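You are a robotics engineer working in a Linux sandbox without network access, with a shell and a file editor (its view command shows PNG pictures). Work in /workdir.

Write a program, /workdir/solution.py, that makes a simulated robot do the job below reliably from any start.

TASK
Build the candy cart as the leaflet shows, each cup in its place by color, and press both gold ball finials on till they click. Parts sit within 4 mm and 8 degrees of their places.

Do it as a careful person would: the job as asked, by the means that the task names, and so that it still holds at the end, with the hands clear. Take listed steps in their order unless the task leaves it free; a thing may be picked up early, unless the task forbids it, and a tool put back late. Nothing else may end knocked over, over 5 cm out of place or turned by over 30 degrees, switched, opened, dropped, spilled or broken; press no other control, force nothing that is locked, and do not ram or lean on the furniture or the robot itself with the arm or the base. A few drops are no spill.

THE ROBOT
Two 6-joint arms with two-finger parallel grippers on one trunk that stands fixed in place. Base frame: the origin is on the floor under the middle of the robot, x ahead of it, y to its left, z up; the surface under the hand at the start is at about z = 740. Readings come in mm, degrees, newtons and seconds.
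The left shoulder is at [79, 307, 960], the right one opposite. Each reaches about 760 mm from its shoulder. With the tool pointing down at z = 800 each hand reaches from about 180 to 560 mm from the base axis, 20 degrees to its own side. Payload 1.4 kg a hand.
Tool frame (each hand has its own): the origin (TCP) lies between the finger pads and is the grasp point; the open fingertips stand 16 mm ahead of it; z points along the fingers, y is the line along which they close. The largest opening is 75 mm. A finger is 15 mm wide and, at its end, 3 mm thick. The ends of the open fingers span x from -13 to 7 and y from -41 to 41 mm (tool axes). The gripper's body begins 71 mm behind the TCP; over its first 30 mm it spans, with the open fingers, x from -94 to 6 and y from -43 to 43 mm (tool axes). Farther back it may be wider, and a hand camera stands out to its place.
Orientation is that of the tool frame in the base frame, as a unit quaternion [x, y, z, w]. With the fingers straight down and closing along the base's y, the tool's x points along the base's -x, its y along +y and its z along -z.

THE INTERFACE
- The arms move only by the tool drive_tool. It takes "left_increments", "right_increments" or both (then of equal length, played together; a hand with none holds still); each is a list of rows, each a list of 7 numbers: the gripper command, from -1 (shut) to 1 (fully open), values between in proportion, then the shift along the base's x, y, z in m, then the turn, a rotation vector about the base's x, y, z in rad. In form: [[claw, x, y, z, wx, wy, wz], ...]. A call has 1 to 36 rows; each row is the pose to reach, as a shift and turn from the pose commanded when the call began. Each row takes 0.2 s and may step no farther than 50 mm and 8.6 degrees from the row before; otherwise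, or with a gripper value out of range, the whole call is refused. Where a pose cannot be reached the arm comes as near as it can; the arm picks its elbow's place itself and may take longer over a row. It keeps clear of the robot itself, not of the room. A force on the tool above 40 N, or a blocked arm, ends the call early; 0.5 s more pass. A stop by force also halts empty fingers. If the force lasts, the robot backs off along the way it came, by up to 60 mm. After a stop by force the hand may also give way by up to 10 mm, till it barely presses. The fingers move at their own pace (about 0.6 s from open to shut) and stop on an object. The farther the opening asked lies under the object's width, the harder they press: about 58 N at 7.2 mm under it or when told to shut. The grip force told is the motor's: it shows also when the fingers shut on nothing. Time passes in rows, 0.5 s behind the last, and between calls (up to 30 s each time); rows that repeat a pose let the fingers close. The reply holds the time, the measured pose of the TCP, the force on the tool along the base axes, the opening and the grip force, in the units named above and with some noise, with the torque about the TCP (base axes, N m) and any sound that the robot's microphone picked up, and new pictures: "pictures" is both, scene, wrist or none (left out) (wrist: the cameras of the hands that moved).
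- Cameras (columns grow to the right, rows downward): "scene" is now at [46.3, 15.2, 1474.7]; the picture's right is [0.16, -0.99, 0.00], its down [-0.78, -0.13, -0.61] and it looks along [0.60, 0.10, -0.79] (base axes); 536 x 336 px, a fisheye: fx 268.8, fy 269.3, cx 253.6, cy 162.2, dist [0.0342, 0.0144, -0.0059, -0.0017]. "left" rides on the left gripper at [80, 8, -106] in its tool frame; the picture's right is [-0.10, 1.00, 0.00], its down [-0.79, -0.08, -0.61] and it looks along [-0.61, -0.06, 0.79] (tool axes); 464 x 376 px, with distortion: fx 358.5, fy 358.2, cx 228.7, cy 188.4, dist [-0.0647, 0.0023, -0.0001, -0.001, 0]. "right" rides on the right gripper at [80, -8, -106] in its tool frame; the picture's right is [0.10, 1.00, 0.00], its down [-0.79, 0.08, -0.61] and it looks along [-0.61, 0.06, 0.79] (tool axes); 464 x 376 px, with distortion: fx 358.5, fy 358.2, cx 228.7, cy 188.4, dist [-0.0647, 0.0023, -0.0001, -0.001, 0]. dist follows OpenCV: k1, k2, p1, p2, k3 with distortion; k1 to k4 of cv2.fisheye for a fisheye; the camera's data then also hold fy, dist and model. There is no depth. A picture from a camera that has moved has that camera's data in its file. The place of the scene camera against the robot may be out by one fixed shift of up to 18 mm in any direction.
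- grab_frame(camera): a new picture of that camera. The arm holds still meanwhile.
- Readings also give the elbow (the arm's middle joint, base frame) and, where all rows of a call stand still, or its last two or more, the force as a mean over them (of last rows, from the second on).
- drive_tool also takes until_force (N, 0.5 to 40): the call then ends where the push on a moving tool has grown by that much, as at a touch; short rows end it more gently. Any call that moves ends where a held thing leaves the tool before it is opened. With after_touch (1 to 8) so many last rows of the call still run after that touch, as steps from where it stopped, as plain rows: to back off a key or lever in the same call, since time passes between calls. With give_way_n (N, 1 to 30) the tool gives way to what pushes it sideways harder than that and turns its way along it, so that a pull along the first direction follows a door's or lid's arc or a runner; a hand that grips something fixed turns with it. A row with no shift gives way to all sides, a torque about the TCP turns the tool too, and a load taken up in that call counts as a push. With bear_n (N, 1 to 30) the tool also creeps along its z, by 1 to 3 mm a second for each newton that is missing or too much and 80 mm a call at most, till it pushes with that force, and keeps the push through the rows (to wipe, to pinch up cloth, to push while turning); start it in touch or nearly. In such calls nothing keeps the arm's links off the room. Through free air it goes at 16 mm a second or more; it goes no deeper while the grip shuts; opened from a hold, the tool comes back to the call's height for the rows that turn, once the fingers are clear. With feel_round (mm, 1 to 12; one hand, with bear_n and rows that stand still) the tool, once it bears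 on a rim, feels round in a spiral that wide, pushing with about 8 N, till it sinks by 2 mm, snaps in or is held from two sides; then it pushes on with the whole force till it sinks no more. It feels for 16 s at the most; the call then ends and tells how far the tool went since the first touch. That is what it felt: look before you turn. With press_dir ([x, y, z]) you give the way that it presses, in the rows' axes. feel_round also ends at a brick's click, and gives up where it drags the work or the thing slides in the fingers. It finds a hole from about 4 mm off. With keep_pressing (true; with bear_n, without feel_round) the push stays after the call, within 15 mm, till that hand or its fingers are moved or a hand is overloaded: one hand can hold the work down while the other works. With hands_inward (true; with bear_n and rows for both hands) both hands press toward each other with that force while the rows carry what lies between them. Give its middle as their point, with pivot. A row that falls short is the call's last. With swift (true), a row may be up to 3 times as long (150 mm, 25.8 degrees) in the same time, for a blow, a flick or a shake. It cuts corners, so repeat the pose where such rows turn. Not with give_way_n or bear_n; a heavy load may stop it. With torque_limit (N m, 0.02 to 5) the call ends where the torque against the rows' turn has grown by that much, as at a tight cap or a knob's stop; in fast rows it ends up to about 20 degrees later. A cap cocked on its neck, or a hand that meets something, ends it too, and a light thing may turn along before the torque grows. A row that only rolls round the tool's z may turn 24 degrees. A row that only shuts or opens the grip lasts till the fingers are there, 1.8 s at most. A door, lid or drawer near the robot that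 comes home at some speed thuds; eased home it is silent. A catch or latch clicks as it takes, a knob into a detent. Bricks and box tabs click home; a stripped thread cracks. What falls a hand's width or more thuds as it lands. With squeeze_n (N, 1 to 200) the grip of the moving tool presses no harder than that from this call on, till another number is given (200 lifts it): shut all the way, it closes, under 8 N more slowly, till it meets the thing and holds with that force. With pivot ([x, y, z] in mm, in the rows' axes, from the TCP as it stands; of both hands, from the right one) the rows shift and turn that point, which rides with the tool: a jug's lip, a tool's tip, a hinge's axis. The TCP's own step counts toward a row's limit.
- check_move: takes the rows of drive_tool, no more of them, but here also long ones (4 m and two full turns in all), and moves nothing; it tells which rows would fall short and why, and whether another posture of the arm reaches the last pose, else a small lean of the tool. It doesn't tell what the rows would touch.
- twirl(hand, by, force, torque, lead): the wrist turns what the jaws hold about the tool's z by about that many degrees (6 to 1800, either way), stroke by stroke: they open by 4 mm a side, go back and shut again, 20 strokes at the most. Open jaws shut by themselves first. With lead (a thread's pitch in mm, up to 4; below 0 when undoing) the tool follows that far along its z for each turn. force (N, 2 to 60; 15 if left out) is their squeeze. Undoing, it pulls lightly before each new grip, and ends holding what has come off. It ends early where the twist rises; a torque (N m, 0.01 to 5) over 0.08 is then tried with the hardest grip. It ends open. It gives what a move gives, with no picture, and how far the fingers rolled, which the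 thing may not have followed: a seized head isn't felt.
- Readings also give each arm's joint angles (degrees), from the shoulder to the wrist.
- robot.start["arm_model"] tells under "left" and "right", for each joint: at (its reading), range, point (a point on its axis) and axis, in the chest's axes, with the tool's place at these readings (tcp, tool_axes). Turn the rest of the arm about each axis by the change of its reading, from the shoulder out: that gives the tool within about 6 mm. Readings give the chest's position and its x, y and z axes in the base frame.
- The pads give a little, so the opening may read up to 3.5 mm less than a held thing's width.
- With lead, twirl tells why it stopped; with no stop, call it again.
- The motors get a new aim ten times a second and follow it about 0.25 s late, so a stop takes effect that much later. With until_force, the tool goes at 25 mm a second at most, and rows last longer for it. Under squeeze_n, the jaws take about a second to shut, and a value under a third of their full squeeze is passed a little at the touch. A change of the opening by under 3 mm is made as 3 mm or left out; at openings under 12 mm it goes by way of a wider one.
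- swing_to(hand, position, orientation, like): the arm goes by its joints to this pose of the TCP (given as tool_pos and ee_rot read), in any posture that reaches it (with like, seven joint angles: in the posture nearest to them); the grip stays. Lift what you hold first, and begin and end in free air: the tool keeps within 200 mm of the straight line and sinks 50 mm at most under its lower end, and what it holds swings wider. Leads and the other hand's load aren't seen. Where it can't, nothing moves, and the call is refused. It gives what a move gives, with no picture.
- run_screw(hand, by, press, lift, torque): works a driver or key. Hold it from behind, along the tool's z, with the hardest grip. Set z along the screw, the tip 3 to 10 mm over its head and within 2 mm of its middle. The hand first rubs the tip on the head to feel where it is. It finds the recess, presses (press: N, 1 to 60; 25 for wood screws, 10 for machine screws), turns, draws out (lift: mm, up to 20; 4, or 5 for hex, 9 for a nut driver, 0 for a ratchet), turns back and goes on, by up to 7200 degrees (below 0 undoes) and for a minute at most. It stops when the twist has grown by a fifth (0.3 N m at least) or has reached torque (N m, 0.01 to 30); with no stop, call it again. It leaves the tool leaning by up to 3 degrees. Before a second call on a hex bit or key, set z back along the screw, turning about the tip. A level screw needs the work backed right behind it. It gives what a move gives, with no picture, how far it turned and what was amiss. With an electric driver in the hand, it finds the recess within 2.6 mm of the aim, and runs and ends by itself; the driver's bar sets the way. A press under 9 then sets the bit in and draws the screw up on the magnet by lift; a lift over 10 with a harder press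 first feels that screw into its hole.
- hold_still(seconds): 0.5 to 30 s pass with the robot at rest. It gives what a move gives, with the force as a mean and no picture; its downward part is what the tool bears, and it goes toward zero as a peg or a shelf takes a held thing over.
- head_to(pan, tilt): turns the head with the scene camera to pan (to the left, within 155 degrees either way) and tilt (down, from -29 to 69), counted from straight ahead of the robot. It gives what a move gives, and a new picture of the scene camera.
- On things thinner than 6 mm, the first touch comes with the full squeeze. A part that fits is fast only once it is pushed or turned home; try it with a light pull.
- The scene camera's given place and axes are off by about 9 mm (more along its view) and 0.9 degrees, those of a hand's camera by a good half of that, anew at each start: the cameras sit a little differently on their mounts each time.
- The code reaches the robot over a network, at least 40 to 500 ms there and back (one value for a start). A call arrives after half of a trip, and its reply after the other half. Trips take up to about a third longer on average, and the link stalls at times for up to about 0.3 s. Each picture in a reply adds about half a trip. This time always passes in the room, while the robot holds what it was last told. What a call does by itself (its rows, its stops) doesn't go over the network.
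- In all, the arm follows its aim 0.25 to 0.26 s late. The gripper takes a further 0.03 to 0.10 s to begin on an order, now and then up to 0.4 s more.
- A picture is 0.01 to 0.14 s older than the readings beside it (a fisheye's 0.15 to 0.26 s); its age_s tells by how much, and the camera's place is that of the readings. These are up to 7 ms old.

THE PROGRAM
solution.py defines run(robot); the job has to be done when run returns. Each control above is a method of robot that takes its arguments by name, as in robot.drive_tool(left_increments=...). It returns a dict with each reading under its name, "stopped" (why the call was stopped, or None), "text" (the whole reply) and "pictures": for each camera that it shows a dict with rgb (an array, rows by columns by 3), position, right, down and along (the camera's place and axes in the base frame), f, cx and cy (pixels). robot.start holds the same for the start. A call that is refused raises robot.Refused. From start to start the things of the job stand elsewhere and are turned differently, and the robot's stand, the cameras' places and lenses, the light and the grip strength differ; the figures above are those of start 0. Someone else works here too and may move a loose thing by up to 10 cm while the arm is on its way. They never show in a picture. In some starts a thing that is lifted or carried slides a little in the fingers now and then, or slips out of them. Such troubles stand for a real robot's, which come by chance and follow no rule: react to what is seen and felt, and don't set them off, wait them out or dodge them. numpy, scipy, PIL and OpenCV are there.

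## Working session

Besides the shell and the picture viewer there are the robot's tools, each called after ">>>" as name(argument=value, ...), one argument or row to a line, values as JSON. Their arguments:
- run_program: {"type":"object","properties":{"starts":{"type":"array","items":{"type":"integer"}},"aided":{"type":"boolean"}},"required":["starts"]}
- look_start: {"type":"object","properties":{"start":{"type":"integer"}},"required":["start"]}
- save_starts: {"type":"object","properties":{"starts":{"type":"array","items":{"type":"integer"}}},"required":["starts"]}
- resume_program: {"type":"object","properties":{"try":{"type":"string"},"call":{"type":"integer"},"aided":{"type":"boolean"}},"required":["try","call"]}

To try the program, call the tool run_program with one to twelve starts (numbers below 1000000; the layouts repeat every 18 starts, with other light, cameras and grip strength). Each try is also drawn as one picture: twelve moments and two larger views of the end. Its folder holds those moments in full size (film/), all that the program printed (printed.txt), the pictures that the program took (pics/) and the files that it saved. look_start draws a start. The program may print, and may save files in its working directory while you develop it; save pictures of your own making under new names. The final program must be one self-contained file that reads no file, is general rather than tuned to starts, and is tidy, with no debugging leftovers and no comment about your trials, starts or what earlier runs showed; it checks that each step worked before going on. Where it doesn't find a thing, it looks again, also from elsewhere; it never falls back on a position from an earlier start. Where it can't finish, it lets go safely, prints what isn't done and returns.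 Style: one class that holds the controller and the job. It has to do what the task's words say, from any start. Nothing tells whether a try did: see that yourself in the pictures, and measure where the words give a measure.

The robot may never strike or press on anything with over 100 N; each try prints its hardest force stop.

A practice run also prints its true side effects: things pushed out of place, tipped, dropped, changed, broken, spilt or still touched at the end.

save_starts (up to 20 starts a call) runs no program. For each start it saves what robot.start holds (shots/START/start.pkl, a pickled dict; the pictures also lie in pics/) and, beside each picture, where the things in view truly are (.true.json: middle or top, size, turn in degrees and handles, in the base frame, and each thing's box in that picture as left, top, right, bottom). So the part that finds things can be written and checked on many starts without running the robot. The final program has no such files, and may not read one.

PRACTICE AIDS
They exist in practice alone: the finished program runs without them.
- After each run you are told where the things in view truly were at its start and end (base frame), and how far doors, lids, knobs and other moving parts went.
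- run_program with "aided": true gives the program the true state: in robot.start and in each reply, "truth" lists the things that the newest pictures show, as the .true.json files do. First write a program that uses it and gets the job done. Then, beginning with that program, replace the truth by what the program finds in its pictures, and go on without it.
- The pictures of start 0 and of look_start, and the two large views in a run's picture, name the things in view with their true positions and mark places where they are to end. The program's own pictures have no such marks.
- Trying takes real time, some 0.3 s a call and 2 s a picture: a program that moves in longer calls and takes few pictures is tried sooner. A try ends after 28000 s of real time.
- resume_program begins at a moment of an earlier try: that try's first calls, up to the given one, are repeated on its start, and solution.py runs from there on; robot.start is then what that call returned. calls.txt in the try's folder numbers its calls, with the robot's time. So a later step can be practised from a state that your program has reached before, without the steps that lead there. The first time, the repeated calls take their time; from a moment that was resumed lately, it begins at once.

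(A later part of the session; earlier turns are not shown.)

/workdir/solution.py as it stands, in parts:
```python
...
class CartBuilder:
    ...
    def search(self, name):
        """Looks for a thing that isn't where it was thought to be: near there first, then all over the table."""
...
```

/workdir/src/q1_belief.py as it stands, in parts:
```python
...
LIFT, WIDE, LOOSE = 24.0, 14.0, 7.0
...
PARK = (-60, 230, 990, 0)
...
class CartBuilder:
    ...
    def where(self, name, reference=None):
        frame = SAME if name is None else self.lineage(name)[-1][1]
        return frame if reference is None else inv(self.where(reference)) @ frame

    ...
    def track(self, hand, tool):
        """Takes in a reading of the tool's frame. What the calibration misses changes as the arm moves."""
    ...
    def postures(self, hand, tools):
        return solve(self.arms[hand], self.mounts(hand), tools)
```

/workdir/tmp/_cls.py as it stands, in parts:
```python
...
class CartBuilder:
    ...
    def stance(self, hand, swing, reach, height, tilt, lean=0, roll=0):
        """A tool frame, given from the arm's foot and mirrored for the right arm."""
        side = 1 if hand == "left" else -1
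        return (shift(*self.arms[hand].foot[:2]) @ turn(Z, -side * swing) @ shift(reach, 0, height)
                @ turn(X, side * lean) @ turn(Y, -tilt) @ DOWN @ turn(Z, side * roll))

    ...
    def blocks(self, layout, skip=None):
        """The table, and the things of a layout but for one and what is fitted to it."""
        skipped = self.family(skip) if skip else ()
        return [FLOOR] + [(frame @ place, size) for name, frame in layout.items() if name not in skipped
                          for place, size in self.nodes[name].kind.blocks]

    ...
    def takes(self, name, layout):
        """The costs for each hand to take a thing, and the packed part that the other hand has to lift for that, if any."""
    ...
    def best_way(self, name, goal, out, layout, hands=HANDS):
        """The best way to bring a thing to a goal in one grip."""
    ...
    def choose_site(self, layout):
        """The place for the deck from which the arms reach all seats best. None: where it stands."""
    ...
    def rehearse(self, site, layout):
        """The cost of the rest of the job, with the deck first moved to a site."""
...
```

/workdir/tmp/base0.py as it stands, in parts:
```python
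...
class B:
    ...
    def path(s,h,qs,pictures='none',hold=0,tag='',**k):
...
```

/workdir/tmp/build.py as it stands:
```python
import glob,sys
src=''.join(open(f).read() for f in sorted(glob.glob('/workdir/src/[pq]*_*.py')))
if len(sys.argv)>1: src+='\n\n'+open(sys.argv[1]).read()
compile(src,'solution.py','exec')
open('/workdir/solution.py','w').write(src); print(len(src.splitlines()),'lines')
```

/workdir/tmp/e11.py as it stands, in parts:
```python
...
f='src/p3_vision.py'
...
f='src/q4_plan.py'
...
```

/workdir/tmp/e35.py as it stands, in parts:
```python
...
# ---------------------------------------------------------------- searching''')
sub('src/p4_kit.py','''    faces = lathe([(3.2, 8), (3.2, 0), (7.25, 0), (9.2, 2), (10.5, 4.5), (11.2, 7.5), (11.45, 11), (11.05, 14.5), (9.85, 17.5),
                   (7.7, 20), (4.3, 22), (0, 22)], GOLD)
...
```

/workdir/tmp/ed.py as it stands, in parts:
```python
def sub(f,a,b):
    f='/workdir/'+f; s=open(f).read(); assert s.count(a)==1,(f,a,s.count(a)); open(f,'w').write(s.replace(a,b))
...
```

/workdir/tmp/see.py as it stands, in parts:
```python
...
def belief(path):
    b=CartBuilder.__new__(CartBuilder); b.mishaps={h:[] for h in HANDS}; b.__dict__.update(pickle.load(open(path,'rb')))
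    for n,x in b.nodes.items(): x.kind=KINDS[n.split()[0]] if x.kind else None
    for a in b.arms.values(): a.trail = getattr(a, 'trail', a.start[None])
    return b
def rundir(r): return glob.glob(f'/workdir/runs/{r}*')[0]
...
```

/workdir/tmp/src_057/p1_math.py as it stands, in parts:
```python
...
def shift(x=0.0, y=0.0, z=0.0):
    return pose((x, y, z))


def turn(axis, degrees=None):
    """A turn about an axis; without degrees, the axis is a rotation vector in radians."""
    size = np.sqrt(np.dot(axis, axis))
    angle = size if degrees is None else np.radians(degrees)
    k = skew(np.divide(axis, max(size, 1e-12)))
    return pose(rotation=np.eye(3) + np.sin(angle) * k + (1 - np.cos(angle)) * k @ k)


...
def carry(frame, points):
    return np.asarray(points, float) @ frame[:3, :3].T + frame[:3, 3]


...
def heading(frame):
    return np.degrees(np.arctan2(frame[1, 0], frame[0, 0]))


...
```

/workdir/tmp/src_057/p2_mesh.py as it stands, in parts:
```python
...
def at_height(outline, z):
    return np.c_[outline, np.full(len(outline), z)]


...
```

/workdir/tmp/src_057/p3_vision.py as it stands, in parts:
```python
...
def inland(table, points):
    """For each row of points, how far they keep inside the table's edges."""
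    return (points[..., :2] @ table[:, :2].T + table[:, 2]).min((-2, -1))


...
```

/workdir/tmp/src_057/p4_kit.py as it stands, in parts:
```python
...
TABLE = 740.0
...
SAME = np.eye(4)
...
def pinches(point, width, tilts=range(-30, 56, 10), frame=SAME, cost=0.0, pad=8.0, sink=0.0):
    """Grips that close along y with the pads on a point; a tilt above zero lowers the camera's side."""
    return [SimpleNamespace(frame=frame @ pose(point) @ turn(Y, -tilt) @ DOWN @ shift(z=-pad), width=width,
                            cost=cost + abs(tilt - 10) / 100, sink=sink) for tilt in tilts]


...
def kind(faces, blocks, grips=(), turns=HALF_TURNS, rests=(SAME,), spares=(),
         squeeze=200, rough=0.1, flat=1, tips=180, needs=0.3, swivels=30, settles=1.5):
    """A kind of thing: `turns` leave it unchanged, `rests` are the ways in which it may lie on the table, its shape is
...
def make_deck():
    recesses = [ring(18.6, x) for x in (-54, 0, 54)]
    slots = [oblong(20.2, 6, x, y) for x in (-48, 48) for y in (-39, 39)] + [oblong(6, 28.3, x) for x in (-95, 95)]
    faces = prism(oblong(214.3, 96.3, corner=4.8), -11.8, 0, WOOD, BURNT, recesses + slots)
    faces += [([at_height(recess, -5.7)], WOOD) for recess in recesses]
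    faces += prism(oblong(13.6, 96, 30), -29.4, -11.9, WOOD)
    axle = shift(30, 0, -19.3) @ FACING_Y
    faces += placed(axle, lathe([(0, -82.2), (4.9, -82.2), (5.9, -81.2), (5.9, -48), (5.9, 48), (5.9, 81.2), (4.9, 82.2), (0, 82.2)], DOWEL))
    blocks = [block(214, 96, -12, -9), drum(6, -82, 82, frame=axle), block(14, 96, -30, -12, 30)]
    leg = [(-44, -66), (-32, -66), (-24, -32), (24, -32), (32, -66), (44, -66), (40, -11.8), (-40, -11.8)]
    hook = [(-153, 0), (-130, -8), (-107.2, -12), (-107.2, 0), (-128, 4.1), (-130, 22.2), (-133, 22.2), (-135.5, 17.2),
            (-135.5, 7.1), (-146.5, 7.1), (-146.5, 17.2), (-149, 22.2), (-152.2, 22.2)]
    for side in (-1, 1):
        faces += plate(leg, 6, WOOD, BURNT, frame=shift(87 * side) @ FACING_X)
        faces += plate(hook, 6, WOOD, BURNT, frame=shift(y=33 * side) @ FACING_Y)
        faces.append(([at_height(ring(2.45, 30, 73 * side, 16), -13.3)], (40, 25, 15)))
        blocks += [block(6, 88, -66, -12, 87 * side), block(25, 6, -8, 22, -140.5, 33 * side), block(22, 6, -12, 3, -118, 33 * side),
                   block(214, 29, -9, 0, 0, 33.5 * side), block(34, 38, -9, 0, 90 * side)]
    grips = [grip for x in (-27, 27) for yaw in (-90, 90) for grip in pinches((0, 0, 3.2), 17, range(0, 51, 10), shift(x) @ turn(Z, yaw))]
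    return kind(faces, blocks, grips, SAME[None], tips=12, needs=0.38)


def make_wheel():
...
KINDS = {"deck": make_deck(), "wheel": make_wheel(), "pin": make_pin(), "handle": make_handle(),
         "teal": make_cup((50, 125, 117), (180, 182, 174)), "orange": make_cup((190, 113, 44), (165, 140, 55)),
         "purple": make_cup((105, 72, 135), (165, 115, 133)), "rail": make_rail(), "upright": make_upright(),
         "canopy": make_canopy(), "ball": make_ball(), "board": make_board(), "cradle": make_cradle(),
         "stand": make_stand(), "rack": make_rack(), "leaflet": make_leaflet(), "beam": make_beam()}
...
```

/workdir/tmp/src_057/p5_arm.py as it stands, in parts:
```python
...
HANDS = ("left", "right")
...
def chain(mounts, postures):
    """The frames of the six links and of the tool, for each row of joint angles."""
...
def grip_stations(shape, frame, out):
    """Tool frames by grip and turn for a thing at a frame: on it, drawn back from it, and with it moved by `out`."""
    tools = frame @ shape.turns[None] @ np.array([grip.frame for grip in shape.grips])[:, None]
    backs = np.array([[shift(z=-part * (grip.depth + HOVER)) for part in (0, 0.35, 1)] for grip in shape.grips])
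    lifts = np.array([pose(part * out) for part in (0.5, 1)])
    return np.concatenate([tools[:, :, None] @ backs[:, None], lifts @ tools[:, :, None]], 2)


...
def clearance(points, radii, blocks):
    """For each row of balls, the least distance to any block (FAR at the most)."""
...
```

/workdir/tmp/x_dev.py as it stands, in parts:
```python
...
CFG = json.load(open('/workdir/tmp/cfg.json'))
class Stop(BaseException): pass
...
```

```bash
cd /workdir; head -30 runs/045_start106/dbg.txt | cut -c1-200; grep -n "==" runs/045_start106/dbg.txt | head -5; grep -n "ck" src/x_dev.py tmp/x_dev.py 2>/dev/null | head; ls runs/045_start106 | grep -E '^(pre|post)' | sort -V | head
```

```text
[0] == step survey t=0
[30]   find rack 12 True [395.2 354.6 758. ] -> [395.2 354.6 758. ] [0. 0. 1.]
[30]   find deck 12 True [586.6  90.2 806. ] -> [586.6  90.2 806. ] [0. 0. 1.]
[30]   find canopy 12 True [ 610.5 -175.8  757.3] -> [ 610.5 -175.8  757.3] [-0.  0.  1.]
[30]  take deck right #11 w17 cost 1.5 tilt 50 at [558.6  92.  814.3]
[33]  look r deck:0.80/1227/19/5.6
[37]  look r deck:0.80/1197/19/2.0
[46]  look r deck:0.80/1144/3/0.8 deck:0.80/1142/0/0.8
[46]   held 15.9 [ 1.6 -0.   1.7  0.4 -0.5 -0. ]
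[48]  look r deck:0.80/1159/84/0.3 deck:0.80/1180/0/0.3
[53]  look r deck:0.81/1196/2/3.4
[53] ** put deck r None x0 [ 1.5 -2.   0.   0.6]
[53] == step wheel t=136
[53]  take wheel 1 right #2 w6 cost 1.8 tilt 63 at [394.7 274.2 823.7]
[56]  look r wheel 1:0.70/201/6/3.4
[64]  look r wheel 1:0.76/164/6/1.3
[70]  look r wheel 1:0.69/214/0/0.2 wheel 1:0.70/212/0/0.2
[70]   held 5.2 [-0.   0.   0.7  0.1  0.2  0. ]
[72]  look r deck:0.79/800/7/2.1 wheel 1:0.69/217/0/0.6 wheel 1:0.68/218/0/0.8
[74]  look r deck:0.79/801/22/2.9 wheel 1:0.68/213/0/0.6 wheel 1:0.69/211/0/0.3 canopy:0.85/825/36/2.4
[77]  look r deck:0.81/801/1/1.1 wheel 1:0.67/214/0/0.7 wheel 1:0.66/215/0/0.4
[77]   adv 29.0 [ -0.5 -34.9   0.    0.3] -> [ -0.  -30.1  -0.4   0.2] 30.1
[79]  look r deck:0.83/805/0/1.0 wheel 1:0.66/219/0/0.8 wheel 1:0.66/209/0/0.6
[79]   adv 24.0 [ -0.  -30.1  -0.4   0.2] -> [ -0.1 -25.7   0.2   0.5] 25.7
[81]  look r deck:0.78/748/0/0.7 wheel 1:0.51/223/0/1.1 wheel 1:0.50/219/0/1.1
[81]   adv -2.0 [ -0.1 -25.7   0.2   0.5] -> [ 0.4 -0.1 -0.4  0.4] 0.1
[82]  look r deck:0.78/738/0/0.1 wheel 1:0.51/226/0/0.9 wheel 1:0.51/218/0/1.0
[82]   in hand [ 0.4 -0.   0.   0.1  0.2 -0. ]
[86]  look r deck:0.80/760/3/1.1 wheel 1:0.61/175/1/1.4
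[86] ** put wheel 1 r deck x1 [ 0.3 -0.3 -0.1  0.5]
1:[0] == step survey t=0
13:[53] == step wheel t=136
31:[86] == step wheel t=200
49:[111] == step pin t=256
65:[145] == step pin t=319
tmp/x_dev.py:1:import pickle, json, os, time, traceback
tmp/x_dev.py:12:            if r.get('stopped') or odd or 'click' in r['text'] or 'thud' in r['text']: s.log('!!', r.get('stopped'), odd, [l for l in r['text'].splitlines() if 'click' in l or 'thud' in l])
tmp/x_dev.py:21:        pickle.dump(d, open(f'{tag}.pkl', 'wb'))
tmp/x_dev.py:25:    def mark(s, what): s.robot.log('==', what, f't={s.robot.t:.0f}'); s.save(f'ck{s.robot.n}')
tmp/x_dev.py:27:        s.mishaps={h:[] for h in HANDS}; s.__dict__.update(pickle.load(open(path, 'rb')))
tmp/x_dev.py:30:        if 'site' not in s.__dict__: s.site = s.where('deck') if s.sited else AWAY
tmp/x_dev.py:35:        pickle.dump(s.robot.last, open(f'pic{n}.pkl', 'wb')); s.save(f'pre{n}'); return v
tmp/x_dev.py:38:    def match(s, view, name, slack=0.0):
tmp/x_dev.py:39:        r = super().match(view, name, slack)
tmp/x_dev.py:45:        f = sys._getframe(1); who = f.f_code.co_name + '<' + f.f_back.f_code.co_name
post33.pkl
post37.pkl
post46.pkl
post48.pkl
post53.pkl
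post56.pkl
post64.pkl
post70.pkl
post72.pkl
post74.pkl
```

```bash
cd /workdir/tmp; export OMP_NUM_THREADS=1; cat > t142.py <<'E'
from see import *
import time
b=belief(rundir('045_start106')+'/pre33.pkl'); b.troubles=1
for h in HANDS:
    b.track(h, chain(b.arms[h].mounts, b.postures(h,b.stance(h,*PARK))[0])[0,6])
print({n:(np.round(f[:3,3]),round(heading(f))) for n,f in b.layout().items()})
b.nodes['deck'].frame=shift(604,138,806)@turn(Z,-17)
layout=b.layout()
costs,bl=b.takes('deck',layout)
print({h:c.ravel() for h,c in costs.items()},bl)
shape=KINDS['deck']
for h in HANDS:
    st=grip_stations(shape,layout['deck'],LIFT*Z)
    p,room=b.postures(h,st); print(h,room.reshape(-1,5).min(1).round(1))
t=time.time(); s=b.choose_site(layout); print(s,time.time()-t)
E
python3 t142.py; ls ../runs/058_start142/film | head -20
```

```text
{'beam': (array([0., 0., 0.]), 0), 'leaflet': (array([758., 116., 740.]), -4), 'rack': (array([395., 355., 758.]), 0), 'deck': (array([586.,  91., 806.]), -15), 'canopy': (array([ 610., -175.,  757.]), 94), 'stand': (array([ 384., -188.,  758.]), -90), 'cradle': (array([375., 121., 740.]), 0), 'teal': (array([ 514., -168.,  740.]), 0), 'orange': (array([ 429., -391.,  740.]), 0), 'purple': (array([ 448., -137.,  740.]), 1), 'ball 1': (array([ 336., -249.,  740.]), 0), 'ball 2': (array([ 349., -433.,  740.]), 0), 'pin 1': (array([ 501., -251.,  740.]), 0), 'pin 2': (array([ 352., -164.,  740.]), 0), 'wheel 1': (array([395., 303., 791.]), 90), 'wheel 2': (array([395., 407., 791.]), 90), 'rail 1': (array([455., 355., 758.]), 90), 'rail 2': (array([515., 355., 758.]), 90), 'upright 1': (array([580., 310., 758.]), 90), 'upright 2': (array([580., 400., 758.]), 90), 'board': (array([ 384., -188.,  758.]), -90), 'handle': (array([375., 121., 761.]), 0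)}
{'left': array([inf, inf, inf, inf, inf, inf, inf, inf, inf, inf, inf, inf, inf, inf, inf, inf, inf, inf, inf, inf, inf, inf, inf, inf]), 'right': array([inf, inf, inf, inf, inf, inf, inf, inf, inf, inf, inf, inf, inf, inf, inf, inf, inf, inf, inf, inf, inf, inf, inf, inf])} None
left [-99. -99. -99. -99. -99. -99. -99. -99. -99. -99. -99. -99. -99. -99. -99. -99. -99. -99. -99. -99. -99. -99. -99. -99.]
right [-99. -99. -99. -99. -99. -99. -99. -99. -99. -99. -99. -99. -99. -99. -99. -99. -99. -99. -99. -99. -99. -99. -99. -99.]
None 6.869898796081543
00_0s.png
01_29s.png
02_56s.png
03_133s.png
04_207s.png
05_288s.png
06_360s.png
07_495s.png
08_607s.png
09_710s.png
10_751s.png
11_817s.png
```

```bash
cd /workdir; python3 - <<'E'
import glob,re,os
m={}
for d in sorted(glob.glob('runs/0[3-5]*_start*')):
    if os.path.exists(d+'/ck0.pkl') and os.path.exists(d+'/dbg.txt'):
        s=int(d.split('start')[1]); t=open(d+'/dbg.txt').read()
        pre=sorted(int(re.findall(r'pre(\d+)',p)[0]) for p in glob.glob(d+'/pre*.pkl'))
        m.setdefault(s%18,[]).append((os.path.basename(d),pre[:1]))
for k in sorted(m): print(k,m[k][-3:])
E
grep -l "isn't where" runs/*/printed.txt | wc -l; grep -h "isn't where\|has moved" runs/0[2-5]*/printed.txt | sort | uniq -c | sort -rn; cat tmp/x_dev.py
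```

```text
0 [('034_start54', [4]), ('037_start72', [4]), ('045_start108', [4])]
1 [('034_start55', [4]), ('038_start91', [4]), ('045_start109', [4])]
2 [('034_start56', [4]), ('038_start92', [4]), ('045_start110', [4])]
3 [('034_start57', [4]), ('038_start93', [4]), ('045_start111', [4])]
4 [('038_start94', [4]), ('046_start112', [4]), ('055_start130', [4])]
5 [('034_start59', [4]), ('046_start113', [4]), ('055_start131', [4])]
6 [('035_start60', [4]), ('046_start114', [4]), ('055_start132', [4])]
7 [('035_start61', [4]), ('046_start115', [4]), ('055_start133', [4])]
8 [('035_start62', [4]), ('037_start80', [4]), ('046_start116', [4])]
9 [('035_start63', [4]), ('046_start117', [4])]
10 [('035_start64', [4]), ('048_start118', [4])]
11 [('035_start65', [4]), ('048_start119', [4])]
12 [('036_start66', [4]), ('048_start120', [4])]
13 [('037_start85', [4]), ('038_start103', [4]), ('048_start121', [4])]
14 [('036_start68', [4]), ('037_start86', [4]), ('048_start122', [4])]
15 [('037_start87', [4]), ('038_start105', [4]), ('048_start123', [4])]
16 [('036_start70', [4]), ('037_start88', [4]), ('045_start106', [4])]
17 [('036_start71', [4]), ('045_start107', [4])]
16
     10 the pin 1 isn't where it was
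      5 the pin 2 isn't where it was
      5 the deck isn't where it was
      3 the purple isn't where it was
      2 the canopy isn't where it was
      1 the teal isn't where it was
      1 the rail 1 isn't where it was
      1 the orange isn't where it was
      1 the ball 2 isn't where it was
      1 something near the wheel 1 has moved
      1 something near the pin 2 has moved
      1 something near the ball 1 has moved
import pickle, json, os, time, traceback
np.set_printoptions(precision=1, suppress=True, linewidth=200)
CFG = json.load(open('/workdir/tmp/cfg.json'))
class Stop(BaseException): pass
class Proxy:
    def __init__(s, robot, n=0): s.r = robot; s.n = n; s.start = robot.start; s.Refused = robot.Refused; s.last = robot.start; s.t = 0
    def __getattr__(s, k):
        f = getattr(s.r, k)
        def g(**kw):
            r = f(**kw); s.n += 1; s.last = r; s.t = r.get('t', s.t)
            odd = {x: r[x] for x in r if 'sound' in x or 'heard' in x or 'reach' in x}
            if r.get('stopped') or odd or 'click' in r['text'] or 'thud' in r['text']: s.log('!!', r.get('stopped'), odd, [l for l in r['text'].splitlines() if 'click' in l or 'thud' in l])
            return r
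        return g
    def log(s, *a):
        with open('dbg.txt', 'a') as f: print(f'[{s.n}]', *a, file=f)
class Dev(CartBuilder):
    def save(s, tag):
        d = {k: v for k, v in s.__dict__.items() if k not in ('robot', 'nodes', 'latest')}
        d['nodes'] = {n: SimpleNamespace(**{**x.__dict__, 'kind': bool(x.kind)}) for n, x in s.nodes.items()}
        pickle.dump(d, open(f'{tag}.pkl', 'wb'))
    def next_seats(s): return (s.steps_left() or [(None, [], [])])[0]
    def choose_site(s, layout):
        t = time.process_time(); r = super().choose_site(layout); s.robot.log('!! site' if s.seats or s.robot.n > 45 else '  site', None if r is None else (r[:2, 3], round(heading(r))), f'{time.process_time() - t:.0f}s'); return r
    def mark(s, what): s.robot.log('==', what, f't={s.robot.t:.0f}'); s.save(f'ck{s.robot.n}')
    def restore(s, path):
        s.mishaps={h:[] for h in HANDS}; s.__dict__.update(pickle.load(open(path, 'rb')))
        for n, x in s.nodes.items(): x.kind = KINDS[n.split()[0]] if x.kind else None
        for a in s.arms.values(): a.trail = getattr(a, 'trail', a.start[None])
        if 'site' not in s.__dict__: s.site = s.where('deck') if s.sited else AWAY
        for w in s.ways.values():
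            if w.number >= len(s.nodes[w.name].kind.grips): s.nodes[w.name].kind = s.nodes[w.name].kind.awkward
    def snap(s, camera):
        v = super().snap(camera); n = s.robot.n
        pickle.dump(s.robot.last, open(f'pic{n}.pkl', 'wb')); s.save(f'pre{n}'); return v
    def look(s, camera, *names):
        s.notes = []; s.named = names; r = super().look(camera, *names); s.robot.log(' look', camera[0], ' '.join(s.notes)); s.notes = None; s.save(f'post{s.robot.n}'); return r
    def match(s, view, name, slack=0.0):
        r = super().match(view, name, slack)
        if getattr(s, 'notes', None) is not None and (name in s.named or r.count >= 20 and (merit(r) < r.needed or r.strain > 20)):
            s.notes.append(f'{name}:{r.score:.2f}/{r.count}/{r.strain:.0f}/{norm(step_between(s.where(name, view.camera), r.frame)[:3]):.1f}')
        return r
    def follow(s, hand, postures, pace=40.0, learn=0.3, strain=0):
        import sys; a = s.arms[hand]; q0, aim0, lag, sag = a.posture, a.aim, a.lag, a.sag; r = super().follow(hand, postures, pace, learn, strain)
        f = sys._getframe(1); who = f.f_code.co_name + '<' + f.f_back.f_code.co_name
        with open('moves.pkl', 'ab') as o: pickle.dump(dict(n=s.robot.n, hand=hand, q0=q0, aim0=aim0, lag=lag, sag=sag, path=np.array(postures), pace=pace, learn=learn, strain=strain, aim=a.aim, q=a.posture, who=who, load=s.load(hand), halted=bool(r['halted']), mounts=a.mounts if s.robot.n < 6 else None), o)
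        return r
    def rel(s, name, place): return np.r_[s.where(name, place.base)[:3, 3] - place.frame[:3, 3], s.offset(name, place)[2]]
    def swing(s, way, place, start, size, phase):
        r0 = s.rel(way.name, place); super().swing(way, place, start, size, phase); s.robot.log('  swing', way.name, size, phase, r0, '->', s.rel(way.name, place))
    def advance(s, way, place, out):
        r0 = s.rel(way.name, place); r = super().advance(way, place, out); s.robot.log('  adv', f'{out:.1f}', r0, '->', s.rel(way.name, place), f'{r:.1f}'); return r
    def press(s, way, place):
        n = s.robot.n; c = softness(s.mounts(way.hand), s.arms[way.hand].posture)[0]; r0 = s.rel(way.name, place); super().press(way, place); r = s.is_fast(way.name)
        s.robot.log('  press', r, f'F{3 * (s.robot.n - n - 1)} soft {c:.1f}', r0, '->', s.rel(way.name, place)); return r
    def meeting(s, way, hold, onward):
        t = time.process_time(); w, offer = super().meeting(way, hold, onward)
        s.robot.log('  meet', way.hand, way.number, f'{way.cost:.1f} -> {w.cost:.1f}', getattr(w, 'number', None), None if offer is None else (offer[:3, 3], offer[:3, 2]), f'{time.process_time() - t:.0f}s'); return w, offer
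    def line_up(s, way, place): s.tries += 1; super().line_up(way, place)
    def watch(s, way, place, side): super().watch(way, place, side); T = s.where(OTHER[way.hand]); s.robot.log('  watch', way.cameras, T[:3, 3], T[:3, 2])
    def find(s, name, views, *a):
        old = s.where(name); r = super().find(name, views, *a); T = s.where(name)
        if old[2, 3] < 4000 or not r or s.site[2, 3] < 4000: s.robot.log('!! find' if gap(old, T)[0] > 10 or not r else '  find', name, len(views), r, old[:3, 3], '->', T[:3, 3], T[:3, 2])
        return r
    def take(s, way, *a):
        T = s.where(way.name) @ way.hold; s.tries = 0
        s.robot.log(' take', way.name, way.hand, f'#{way.number} w{way.grip.width} cost {way.cost:.1f} tilt {np.degrees(np.arccos(-T[2, 2])):.0f} at', T[:3, 3]); super().take(way, *a)
        s.robot.log('  held', s.arms[way.hand].width, step_between(SAME, s.where(way.name, way.hand) @ way.hold) * [1, 1, 1, 57.3, 57.3, 57.3])
    def insert(s, way, place):
        super().insert(way, place); s.robot.log('  in hand', step_between(SAME, s.where(way.name, way.hand) @ way.hold) * [1, 1, 1, 57.3, 57.3, 57.3])
    def put(s, way, place): super().put(way, place); s.robot.log('** put', way.name, way.hand[0], place.base, f'x{s.tries}', s.rel(way.name, place))
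    def go(s, hand, tool):
        name = s.load(hand)
        if name and name in s.drops:
            s.drops.remove(name); (goal,), _ = s.postures(hand, tool)
            path = next((p for p in (s.route(hand, goal, *m) for m in ROUTES) if p is not None), None)
            if path is not None:
                fine = s.divide(hand, [s.arms[hand].posture] + list(path), 15, 4); k = int(len(fine) * s.dice.random() ** 1.5) + 1
                s.follow(hand, fine[:k]); s.robot.log('!! DROP', name, f'{k}/{len(fine)}', s.where(name)[:3, 3]); s.dropped = name
                s.set_fingers(hand, s.arms[hand].width + 9); s.set_fingers(hand, 0); raise RuntimeError('dropped')
        super().go(hand, tool)
    def sway(s, names, kept): super().sway([n for n in names if n not in s.fakes], kept)
    def circle(s, *a):
        r = super().circle(*a); s.robot.log('  circle', len(r), [(t['centre'], t['tilt']) for t in s.robot.last.get('truth', []) if 'finial' in t['name']]); return r
    def search(s, name):
        super().search(name); T = s.where(name); s.robot.log('!! at', name, s.nodes[name].parent, carry(T, s.nodes[name].kind.middle), 'x', T[:3, 0], 'y', T[:3, 1], 'z', T[:3, 2])
    def step(s):
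        if CFG.get('drop') and s.troubles >= 5 and not s.ways:
            part, names, seats = s.next_seats(); name = s.dropped if s.dropped in names else names[0]; s.robot.log('!! GAVE UP', name)
            if part in ('upright', 'canopy') or 'deck' in s.lost or len(s.fakes) > 2: raise Stop
            s.fakes.append(name); s.lost.pop(name, None); s.seats[name] = next(k for k, p in enumerate(LEAFLET[part]) if p is seats[-1]); s.troubles = 0
        if CFG.get('drop') and 'deck' in s.nodes and s.next_seats()[0] is None and s.fakes: raise Stop
        part = s.next_seats()[0] if 'deck' in s.nodes else 'survey'; s.mark(f'step {part}')
        if part == CFG.get('stop', 0): raise Stop
        try: return super().step()
        except RuntimeError as e: s.robot.log('!! TROUBLE', e); raise
        except Exception: s.robot.log('!! CRASH', traceback.format_exc()[-900:]); raise
def run(robot):
    t = time.time()
    if robot.start.get('t', 9) < 1 and len(robot.start['pictures']) == 3: 
        b = Dev(Proxy(robot)); b.resumed = False; b.dice = np.random.default_rng(int(robot.start['pictures']['scene']['rgb'].sum())); b.fakes = []; b.dropped = None
        b.drops = [NAMES[p][b.dice.integers(len(NAMES[p]))] for p in NAMES if b.dice.random() < CFG.get('drop', {}).get(p, 0)]
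    else: b = Dev.__new__(Dev); b.robot = Proxy(robot, CFG['call']); b.restore(f"/workdir/runs/{CFG['try']}/ck{CFG['call']}.pkl"); b.resumed = True
    try:
        if b.resumed and CFG.get('exec'): exec(CFG['exec'], {**globals(), 'b': b})
        b.build()
    except Stop: pass
    except Exception: b.robot.log('!!', traceback.format_exc()[-700:])
    b.mark('end'); b.robot.log('** real', round(time.time() - t), 'cpu', round(time.process_time()))
```

```bash
cd /workdir/tmp; nproc; cat ed.py; export OMP_NUM_THREADS=1; cp -r ../src src_058; cp ../solution.py final_058.py; python3 - <<'E'
import re,glob
# how the other worker moved things in earlier runs
for d in sorted(glob.glob('/workdir/runs/0[2-5]*')):
    try: t=open(d+'/dbg.txt').read()
    except: continue
    for l in t.splitlines():
        if '!! find' in l and re.search('find (deck|canopy|teal|orange|purple|cradle|stand|rack)',l): print(d[14:],l[:110])
E
```

```text
2
def sub(f,a,b):
    f='/workdir/'+f; s=open(f).read(); assert s.count(a)==1,(f,a,s.count(a)); open(f,'w').write(s.replace(a,b))
def between(f,a,b,new):
    f='/workdir/'+f; s=open(f).read(); i=s.index(a); j=s.index(b,i) if b else len(s); open(f,'w').write(s[:i]+new+s[j:])
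027_start20 [62] !! find deck 4 False [290. -40. 806.] -> [290. -40. 806.] [0. 0. 1.]
027_start20 [86] !! find deck 14 False [290. -40. 806.] -> [290. -40. 806.] [0. 0. 1.]
027_start20 [97] !! find deck 4 False [290. -40. 806.] -> [290. -40. 806.] [0. 0. 1.]
027_start20 [121] !! find deck 14 False [290. -40. 806.] -> [290. -40. 806.] [0. 0. 1.]
027_start20 [132] !! find deck 4 False [290. -40. 806.] -> [290. -40. 806.] [0. 0. 1.]
027_start20 [156] !! find deck 14 False [290. -40. 806.] -> [290. -40. 806.] [0. 0. 1.]
027_start20 [167] !! find deck 4 False [290. -40. 806.] -> [290. -40. 806.] [0. 0. 1.]
027_start20 [193] !! find deck 15 False [290. -40. 806.] -> [290. -40. 806.] [0. 0. 1.]
027_start20 [204] !! find deck 4 False [290. -40. 806.] -> [290. -40. 806.] [0. 0. 1.]
027_start20 [226] !! find deck 13 False [290. -40. 806.] -> [290. -40. 806.] [0. 0. 1.]
033_start38 [614] !! find deck 2 False [504.9 -96.9 806.1] -> [504.9 -96.9 806.1] [ 0. -0.  1.]
033_start38 [628] !! find deck 2 True [504.9 -96.9 806.1] -> [464.1 -78.1 806. ] [-0.  0.  1.]
033_start38 [962] !! find canopy 4 True [   0.    0. 5000.] -> [ 594.4 -243.7  757.3] [ 0. -0.  1.]
033_start42 [551] !! find purple 4 True [ 417.5 -130.7  739.9] -> [ 431.1 -198.3  740. ] [-0.  0.  1.]
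033_start43 [315] !! find teal 4 True [   0.    0. 5000.] -> [ 475.6 -156.4  740. ] [0. 0. 1.]
033_start43 [365] !! find orange 4 False [   0.    0. 5000.] -> [   0.    0. 5000.] [0. 0. 1.]
033_start43 [389] !! find orange 14 True [   0.    0. 5000.] -> [469.9  21.5 799.4] [-0. -0.  1.]
033_start43 [420] !! find deck 2 False [468.9  20.3 805.6] -> [468.9  20.3 805.6] [0. 0. 1.]
033_start43 [443] !! find purple 4 True [   0.    0. 5000.] -> [303.2 -32.7 772.7] [-0.  0. -1.]
034_start54 [407] !! find deck 2 False [366.9 -16.8 805.3] -> [366.9 -16.8 805.3] [0. 0. 1.]
034_start54 [412] !! find deck 2 False [366.9 -16.8 805.3] -> [366.9 -16.8 805.3] [0. 0. 1.]
035_start61 [205] !! find deck 2 False [466.   18.  805.8] -> [466.   18.  805.8] [-0. -0.  1.]
035_start61 [209] !! find deck 2 False [466.   18.  805.8] -> [466.   18.  805.8] [-0. -0.  1.]
035_start61 [293] !! find deck 2 False [467.6  18.  805.8] -> [467.6  18.  805.8] [0. 0. 1.]
035_start65 [869] !! find orange 3 False [422.5  49.9 802.9] -> [422.5  49.9 802.9] [ 0.1 -0.   1. ]
035_start65 [895] !! find orange 14 False [422.4  49.5 803.1] -> [422.4  49.5 803.1] [ 0.1 -0.   1. ]
035_start65 [943] !! find orange 3 False [422.4  49.6 803. ] -> [422.4  49.6 803. ] [ 0.1 -0.   1. ]
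035_start65 [977] !! find orange 3 False [422.3  49.5 803.1] -> [422.3  49.5 803.1] [ 0.1 -0.   1. ]
035_start65 [999] !! find orange 12 False [422.3  49.6 803.1] -> [422.3  49.6 803.1] [ 0.1 -0.   1. ]
035_start65 [1011] !! find orange 3 False [422.3  49.6 803.1] -> [422.3  49.6 803.1] [ 0.1 -0.   1. ]
036_start68 [586] !! find canopy 3 True [ 574.3 -429.3  757.3] -> [ 622.8 -410.   757.3] [-0.  0.  1.]
036_start69 [607] !! find orange 2 False [ 518.5 -311.2  740. ] -> [ 518.5 -311.2  740. ] [-0.  0.  1.]
036_start69 [610] !! find orange 2 False [ 518.5 -311.2  740. ] -> [ 518.5 -311.2  740. ] [-0.  0.  1.]
036_start69 [649] !! find orange 4 True [ 518.4 -311.2  740. ] -> [ 588.2 -374.2  740. ] [-0.  0.  1.]
036_start70 [459] !! find deck 2 False [442.4  37.7 805.2] -> [442.4  37.7 805.2] [-0. -0.  1.]
037_start72 [523] !! find purple 4 True [ 331.2 -220.3  739.8] -> [ 413.5 -212.9  740. ] [-0.  0.  1.]
037_start80 [46] !! find deck 4 True [552.8 143.3 806. ] -> [502.5 142.5 806. ] [-0.  0.  1.]
037_start85 [30] !! find canopy 12 True [ 519.  -330.2  757.2] -> [ 517.2 -311.2  757.3] [ 0. -0.  1.]
037_start86 [306] !! find deck 2 False [389.  -44.1 805.3] -> [389.  -44.1 805.3] [0. 0. 1.]
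037_start86 [310] !! find deck 2 False [389.  -44.1 805.3] -> [389.  -44.1 805.3] [0. 0. 1.]
037_start88 [46] !! find deck 4 True [587.5  90.8 806. ] -> [505.4  69.1 806. ] [-0.  0.  1.]
038_start103 [30] !! find canopy 12 True [ 517.1 -332.5  757.3] -> [ 515.8 -312.   757.3] [ 0. -0.  1.]
038_start105 [279] !! find orange 4 True [   0.    0. 5000.] -> [ 541.2 -225.   740. ] [-0.  0.  1.]
038_start91 [170] !! find deck 2 False [428.1  39.9 805.8] -> [428.1  39.9 805.8] [-0. -0.  1.]
038_start91 [175] !! find deck 2 False [428.1  40.  805.8] -> [428.1  40.  805.8] [-0. -0.  1.]
038_start93 [295] !! find deck 2 False [450.5 102.2 805.3] -> [450.5 102.2 805.3] [-0. -0.  1.]
045_start108 [46] !! find deck 4 True [364.8  -6.3 806. ] -> [405.4  55.6 806. ] [ 0. -0.  1.]
045_start108 [246] !! find deck 2 False [365.7 -17.9 805.3] -> [365.7 -17.9 805.3] [0. 0. 1.]
045_start109 [168] !! find deck 2 False [428.1  39.  805.7] -> [428.1  39.  805.7] [ 0. -0.  1.]
045_start111 [46] !! find deck 4 True [499.6  94.6 806. ] -> [424.  60. 806.] [0. 0. 1.]
045_start111 [311] !! find deck 2 False [451.6  99.9 805.5] -> [451.6  99.9 805.5] [-0.  0.  1.]
045_start111 [314] !! find deck 2 False [451.6  99.9 805.5] -> [451.6  99.9 805.5] [-0.  0.  1.]
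046_start112 [54] !! find deck 2 True [489.4 161.  806. ] -> [449.1 151.  806. ] [0. 0. 1.]
046_start115 [285] !! find teal 4 True [   0.    0. 5000.] -> [ 487.7 -111.6  740. ] [0. 0. 1.]
047_start112 [630] !! find canopy 4 True [   0.    0. 5000.] -> [ 535.5 -176.6  757.3] [-0.  0.  1.]
048_start121 [30] !! find canopy 12 True [ 518.9 -330.3  757.3] -> [ 517.2 -305.1  757.3] [ 0. -0.  1.]
048_start121 [468] !! find canopy 4 True [ 520.6 -316.   757.3] -> [ 577.1 -305.5  757.3] [-0.  0.  1.]
048_start122 [252] !! find deck 2 False [384.  -45.2 805.5] -> [384.  -45.2 805.5] [0. 0. 1.]
048_start122 [324] !! find deck 2 False [384.5 -46.2 805.3] -> [384.5 -46.2 805.3] [-0.  0.  1.]
048_start122 [327] !! find deck 2 False [384.5 -46.2 805.3] -> [384.5 -46.2 805.3] [-0.  0.  1.]
048_start123 [283] !! find purple 4 True [ 470.2 -106.5  740. ] -> [551.2 -96.4 740. ] [-0. -0.  1.]
055_start131 [360] !! find deck 2 False [470.  -16.8 805.6] -> [470.  -16.8 805.6] [-0.  0.  1.]
```

```bash
cd /workdir/tmp; export OMP_NUM_THREADS=1; python3 - <<'E'
from ed import *
sub('src/p4_kit.py','''shift(x) @ turn(Z, yaw))]
    return kind(faces, blocks, grips, SAME[None]''','''shift(x) @ turn(Z, yaw))]
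    grips += [grip for y in (-33.4, 33.4) for yaw in (0, 180)
              for grip in pinches((0, 0, 3.2), 29.6, range(0, 51, 10), shift(y=y) @ turn(Z, yaw), 5)]
    return kind(faces, blocks, grips, SAME[None]''')
E
python3 t142.py 2>&1 | tail -12
cat > mcdeck.py <<'E'
from see import *
import re,multiprocessing as mp
RUNS={}
for d in sorted(glob.glob('/workdir/runs/0[4-5]*_start*')):
    if os.path.exists(d+'/ck0.pkl') and os.path.exists(d+'/dbg.txt'):
        pre=sorted(int(re.findall(r'pre(\d+)',p)[0]) for p in glob.glob(d+'/pre*.pkl'))
        n=next(k for k in pre if k>30); RUNS[int(d.split('start')[1])%18]=f'{d}/pre{n}.pkl'
def load_layout(k):
    b=belief(RUNS[k]); b.troubles=1; b.heard=''
    for h in HANDS: b.track(h, chain(b.arms[h].mounts, b.postures(h,b.stance(h,*PARK))[0])[0,6])
    return b
def job(k):
    b=load_layout(k); rng=np.random.default_rng(k); home=b.where('deck'); out=[]
    while len(out)<40:
        a=rng.uniform(0,2*np.pi); r=rng.uniform(40,100)
        f=shift(r*np.cos(a),r*np.sin(a))@home@turn(Z,rng.uniform(-10,10))
        hull=carry(f,KINDS['deck'].hull); low=np.vstack([hull,at_height(hull[:,:2],TABLE+5)])
        if clearance(low[None],0,b.blocks(b.layout(),'deck')[1:])[0]<5 or inland(b.table,hull[None])[0]<5:
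            if rng.random()<0.002: out.append(None)
            continue
        b.nodes['deck'].frame=f; costs,_=b.takes('deck',b.layout()); c=np.minimum(*[costs[h].ravel() for h in HANDS])
        out.append((f,c[:24].min(),c.min()))
    out=[o for o in out if o]
    print(k,np.round(home[:2,3]),round(heading(home)),len(out),'old inf',sum(np.isinf(o[1]) for o in out),'new inf',sum(np.isinf(o[2]) for o in out),[(np.round(o[0][:2,3]).tolist(),round(heading(o[0]))) for o in out if np.isinf(o[2])][:4],flush=True)
    return k,out
if __name__=='__main__':
    with mp.Pool(2) as p: R=p.map(job,sorted(RUNS))
    pickle.dump(R,open('mcdeck.pkl','wb'))
E
time python3 mcdeck.py
```

```text
{'beam': (array([0., 0., 0.]), 0), 'leaflet': (array([758., 116., 740.]), -4), 'rack': (array([395., 355., 758.]), 0), 'deck': (array([586.,  91., 806.]), -15), 'canopy': (array([ 610., -175.,  757.]), 94), 'stand': (array([ 384., -188.,  758.]), -90), 'cradle': (array([375., 121., 740.]), 0), 'teal': (array([ 514., -168.,  740.]), 0), 'orange': (array([ 429., -391.,  740.]), 0), 'purple': (array([ 448., -137.,  740.]), 1), 'ball 1': (array([ 336., -249.,  740.]), 0), 'ball 2': (array([ 349., -433.,  740.]), 0), 'pin 1': (array([ 501., -251.,  740.]), 0), 'pin 2': (array([ 352., -164.,  740.]), 0), 'wheel 1': (array([395., 303., 791.]), 90), 'wheel 2': (array([395., 407., 791.]), 90), 'rail 1': (array([455., 355., 758.]), 90), 'rail 2': (array([515., 355., 758.]), 90), 'upright 1': (array([580., 310., 758.]), 90), 'upright 2': (array([580., 400., 758.]), 90), 'board': (array([ 384., -188.,  758.]), -90), 'handle': (array([375., 121., 761.]), 0)}
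{'left': array([ inf,  inf,  inf,  inf,  inf,  inf,  inf,  inf,  inf,  inf,  inf,  inf,  inf,  inf,  inf,  inf,  inf,  inf,  inf,  inf,  inf,  inf,  inf,  inf,  inf,  inf,  inf,
       3.08,  inf,  inf,  inf,  inf,  inf,  inf,  inf,  inf,  inf,  inf,  inf, 3.08,  inf,  inf,  inf,  inf,  inf,  inf,  inf,  inf]), 'right': array([inf, inf, inf, inf, inf, inf, inf, inf, inf, inf, inf, inf, inf, inf, inf, inf, inf, inf, inf, inf, inf, inf, inf, inf, inf, inf, inf, inf, inf, inf, inf, inf,
       inf, inf, inf, inf, inf, inf, inf, inf, inf, inf, inf, inf, inf, inf, inf, inf])} None
left [-99.  -99.  -99.  -99.  -99.  -99.  -99.  -99.  -99.  -99.  -99.  -99.  -99.  -99.  -99.  -99.  -99.  -99.  -99.  -99.  -99.  -99.  -99.  -99.  -99.  -99.  -99.   20.7
  44.   66.4 -99.  -99.  -99.  -99.  -99.  -99.  -99.  -99.  -99.   20.6  43.9  66.3 -99.  -99.  -99.  -99.  -99.  -99. ]
right [-99. -99. -99. -99. -99. -99. -99. -99. -99. -99. -99. -99. -99. -99. -99. -99. -99. -99. -99. -99. -99. -99. -99. -99. -99. -99. -99. -99. -99. -99. -99. -99. -99.
 -99. -99. -99. -99. -99. -99. -99. -99. -99. -99. -99. -99. -99. -99. -99.]
[[  1.   0.   0. 430.]
 [  0.   1.   0.   0.]
 [  0.   0.   1. 806.]
 [  0.   0.   0.   1.]] 11.932469844818115
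3 [499.  95.] -97 40 old inf 0 new inf 0 []
0 [364.  -6.] -103 40 old inf 0 new inf 0 []
4 [499. 134.] -91 40 old inf 0 new inf 0 []
1 [393.  84.] -91 40 old inf 0 new inf 0 []
2 [649.  35.] 94 40 old inf 0 new inf 0 []
5 [512.  99.] 95 40 old inf 0 new inf 0 []
6 [518. 123.] 112 40 old inf 0 new inf 0 []
9 [591.  37.] -103 40 old inf 0 new inf 0 []
7 [512.  66.] -86 40 old inf 0 new inf 0 []
10 [495. 128.] -179 39 old inf 0 new inf 0 []
8 [553. 142.] 99 40 old inf 0 new inf 0 []
11 [462. 149.] 88 40 old inf 0 new inf 0 []
12 [545.   4.] 69 39 old inf 0 new inf 0 []
15 [552. 168.] 85 40 old inf 0 new inf 0 []
13 [478. 124.] -2 40 old inf 0 new inf 0 []
16 [586.  91.] -15 40 old inf 10 new inf 1 [([637.0, 93.0], -9)]
14 [479. -19.] -28 40 old inf 0 new inf 0 []
17 [378.  96.] 84 40 old inf 0 new inf 0 []
real	0m10.172s
user	0m18.587s
sys	0m0.141s
```

```bash
cd /workdir/tmp; export OMP_NUM_THREADS=1; cat > mc2.py <<'E'
from mcdeck import *
def job2(k):
    b=load_layout(k); b.troubles=0; layout=b.layout(); t=time.process_time(); s=b.choose_site(layout); t=time.process_time()-t
    w=b.best_way('deck',s,LIFT*Z,layout) if s is not None else None
    print(k,None if s is None else (s[:2,3],round(heading(s)),w.hand,w.number,round(w.cost,1)),round(b.rehearse(s,layout),1),round(t),flush=True)
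if __name__=='__main__':
    with mp.Pool(2) as p: R=p.map(job2,sorted(RUNS))
E
time python3 mc2.py; for r in ../runs/04[5-8]_*; do echo $r $(grep -m1 " site" $r/dbg.txt) $(grep -m1 "take deck" $r/dbg.txt | cut -c1-60); done
```

```text
3 (array([450., 100.]), -75, 'left', np.int64(7), np.float64(0.8)) 37.6 25
4 (array([490., 160.]), -165, 'left', np.int64(20), np.float64(0.9)) 43.7 18
5 (array([470., -20.]), 135, 'left', np.int64(14), np.float64(1.1)) 37.9 28
0 (array([370., -40.]), 0, 'right', np.int64(19), np.float64(0.8)) 37.9 80
1 (array([430.,  40.]), 150, 'left', np.int64(19), np.float64(0.8)) 34.6 49
6 (array([450.,  40.]), 30, 'left', np.int64(14), np.float64(0.9)) 43.5 59
2 (array([510., -80.]), -15, 'left', np.int64(5), np.float64(2.2)) 102.6 12
9 (array([510., -20.]), 165, 'left', np.int64(23), np.float64(1.2)) 54.6 17
7 (array([470.,  20.]), 150, 'left', np.int64(21), np.float64(1.1)) 41.9 35
10 (array([450.,  60.]), -150, 'left', np.int64(19), np.float64(0.9)) 42.1 15
8 (array([430., -20.]), 0, 'left', np.int64(3), np.float64(1.1)) 49.6 21
11 (array([410.,  20.]), 15, 'left', np.int64(1), np.float64(0.9)) 37.4 24
12 (array([510., -40.]), 165, 'right', np.int64(4), np.float64(1.2)) 44.4 14
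15 (array([530.,  60.]), 150, 'left', np.int64(14), np.float64(1.3)) 50.1 24
16 (array([470.,   0.]), 0, 'right', np.int64(11), np.float64(1.5)) 41.2 12
13 (array([390.,  80.]), 60, 'left', np.int64(1), np.float64(0.8)) 89.2 68
17 (array([370.,   0.]), 165, 'right', np.int64(2), np.float64(0.9)) 32.2 65
14 (array([390., -40.]), -75, 'right', np.int64(8), np.float64(0.9)) 90.3 80
../runs/045_start106 [30] take deck right #11 w17 cost 1.5 tilt 50 at [558.6 92
../runs/045_start107 [30] take deck right #2 w17 cost 0.9 tilt 20 at [372. 69.
../runs/045_start108 [30] take deck right #19 w17 cost 0.8 tilt 10 at [357. -32
../runs/045_start109 [30] take deck left #19 w17 cost 0.8 tilt 10 at [390.9 56.
../runs/045_start110 [30] take deck left #5 w17 cost 2.2 tilt 50 at [644.3 7.9
../runs/045_start111 [30] take deck left #7 w17 cost 0.8 tilt 10 at [500.9 121.8
../runs/046_start112 [30] take deck left #20 w17 cost 0.9 tilt 20 at [496. 106.
../runs/046_start113 [30] take deck left #13 w17 cost 1.0 tilt 10 at [508. 126.
../runs/046_start114 [30] take deck left #14 w17 cost 0.9 tilt 20 at [505.4 148.
../runs/046_start115 [30] take deck left #21 w17 cost 1.1 tilt 30 at [509.5 38.
../runs/046_start116 [30] take deck left #3 w17 cost 1.1 tilt 30 at [553. 115.
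../runs/046_start117 [30] take deck left #23 w17 cost 1.2 tilt 50 at [578.7 12.
../runs/047_start112 [256] !! site (array([450., 120.]), -60) 12s [256] take deck left #7 w17 cost 0.9 tilt 10 at [471.1 162.
../runs/048_start118 [30] site (array([450., 60.]), -150) 13s [30] take deck left #19 w17 cost 0.9 tilt 10 at [467.9 129.
../runs/048_start119 [30] site (array([410., 20.]), 15) 18s [30] take deck left #1 w17 cost 0.9 tilt 10 at [459.7 121.7
../runs/048_start120 [30] site (array([510., -40.]), 165) 13s [30] take deck right #4 w17 cost 1.2 tilt 40 at [531. -19.
../runs/048_start121 [60] !! site (array([430., 120.]), -165) 23s [60] take deck left #19 w17 cost 1.1 tilt 10 at [505. 124.
../runs/048_start122 [60] !! site (array([390., -40.]), -75) 68s [60] take deck right #8 w17 cost 0.9 tilt 20 at [454.5 -8.
../runs/048_start123 [30] site (array([530., 60.]), 150) 13s [30] take deck left #14 w17 cost 1.3 tilt 20 at [551. 194.
real	6m24.227s
user	11m8.676s
sys	0m33.647s
```

```bash
cd /workdir/tmp; export OMP_NUM_THREADS=1; python3 - <<'E'
from ed import *
sub('tmp/x_dev.py',"class Stop(BaseException): pass","if CFG.get('newgrip'):\n    for _g in KINDS['deck'].grips[:24]: _g.cost += 100\nclass Stop(BaseException): pass")
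E
echo '{"newgrip":1,"stop":"wheel"}' > cfg.json; python3 build.py x_dev.py
```

```text
2450 lines
```

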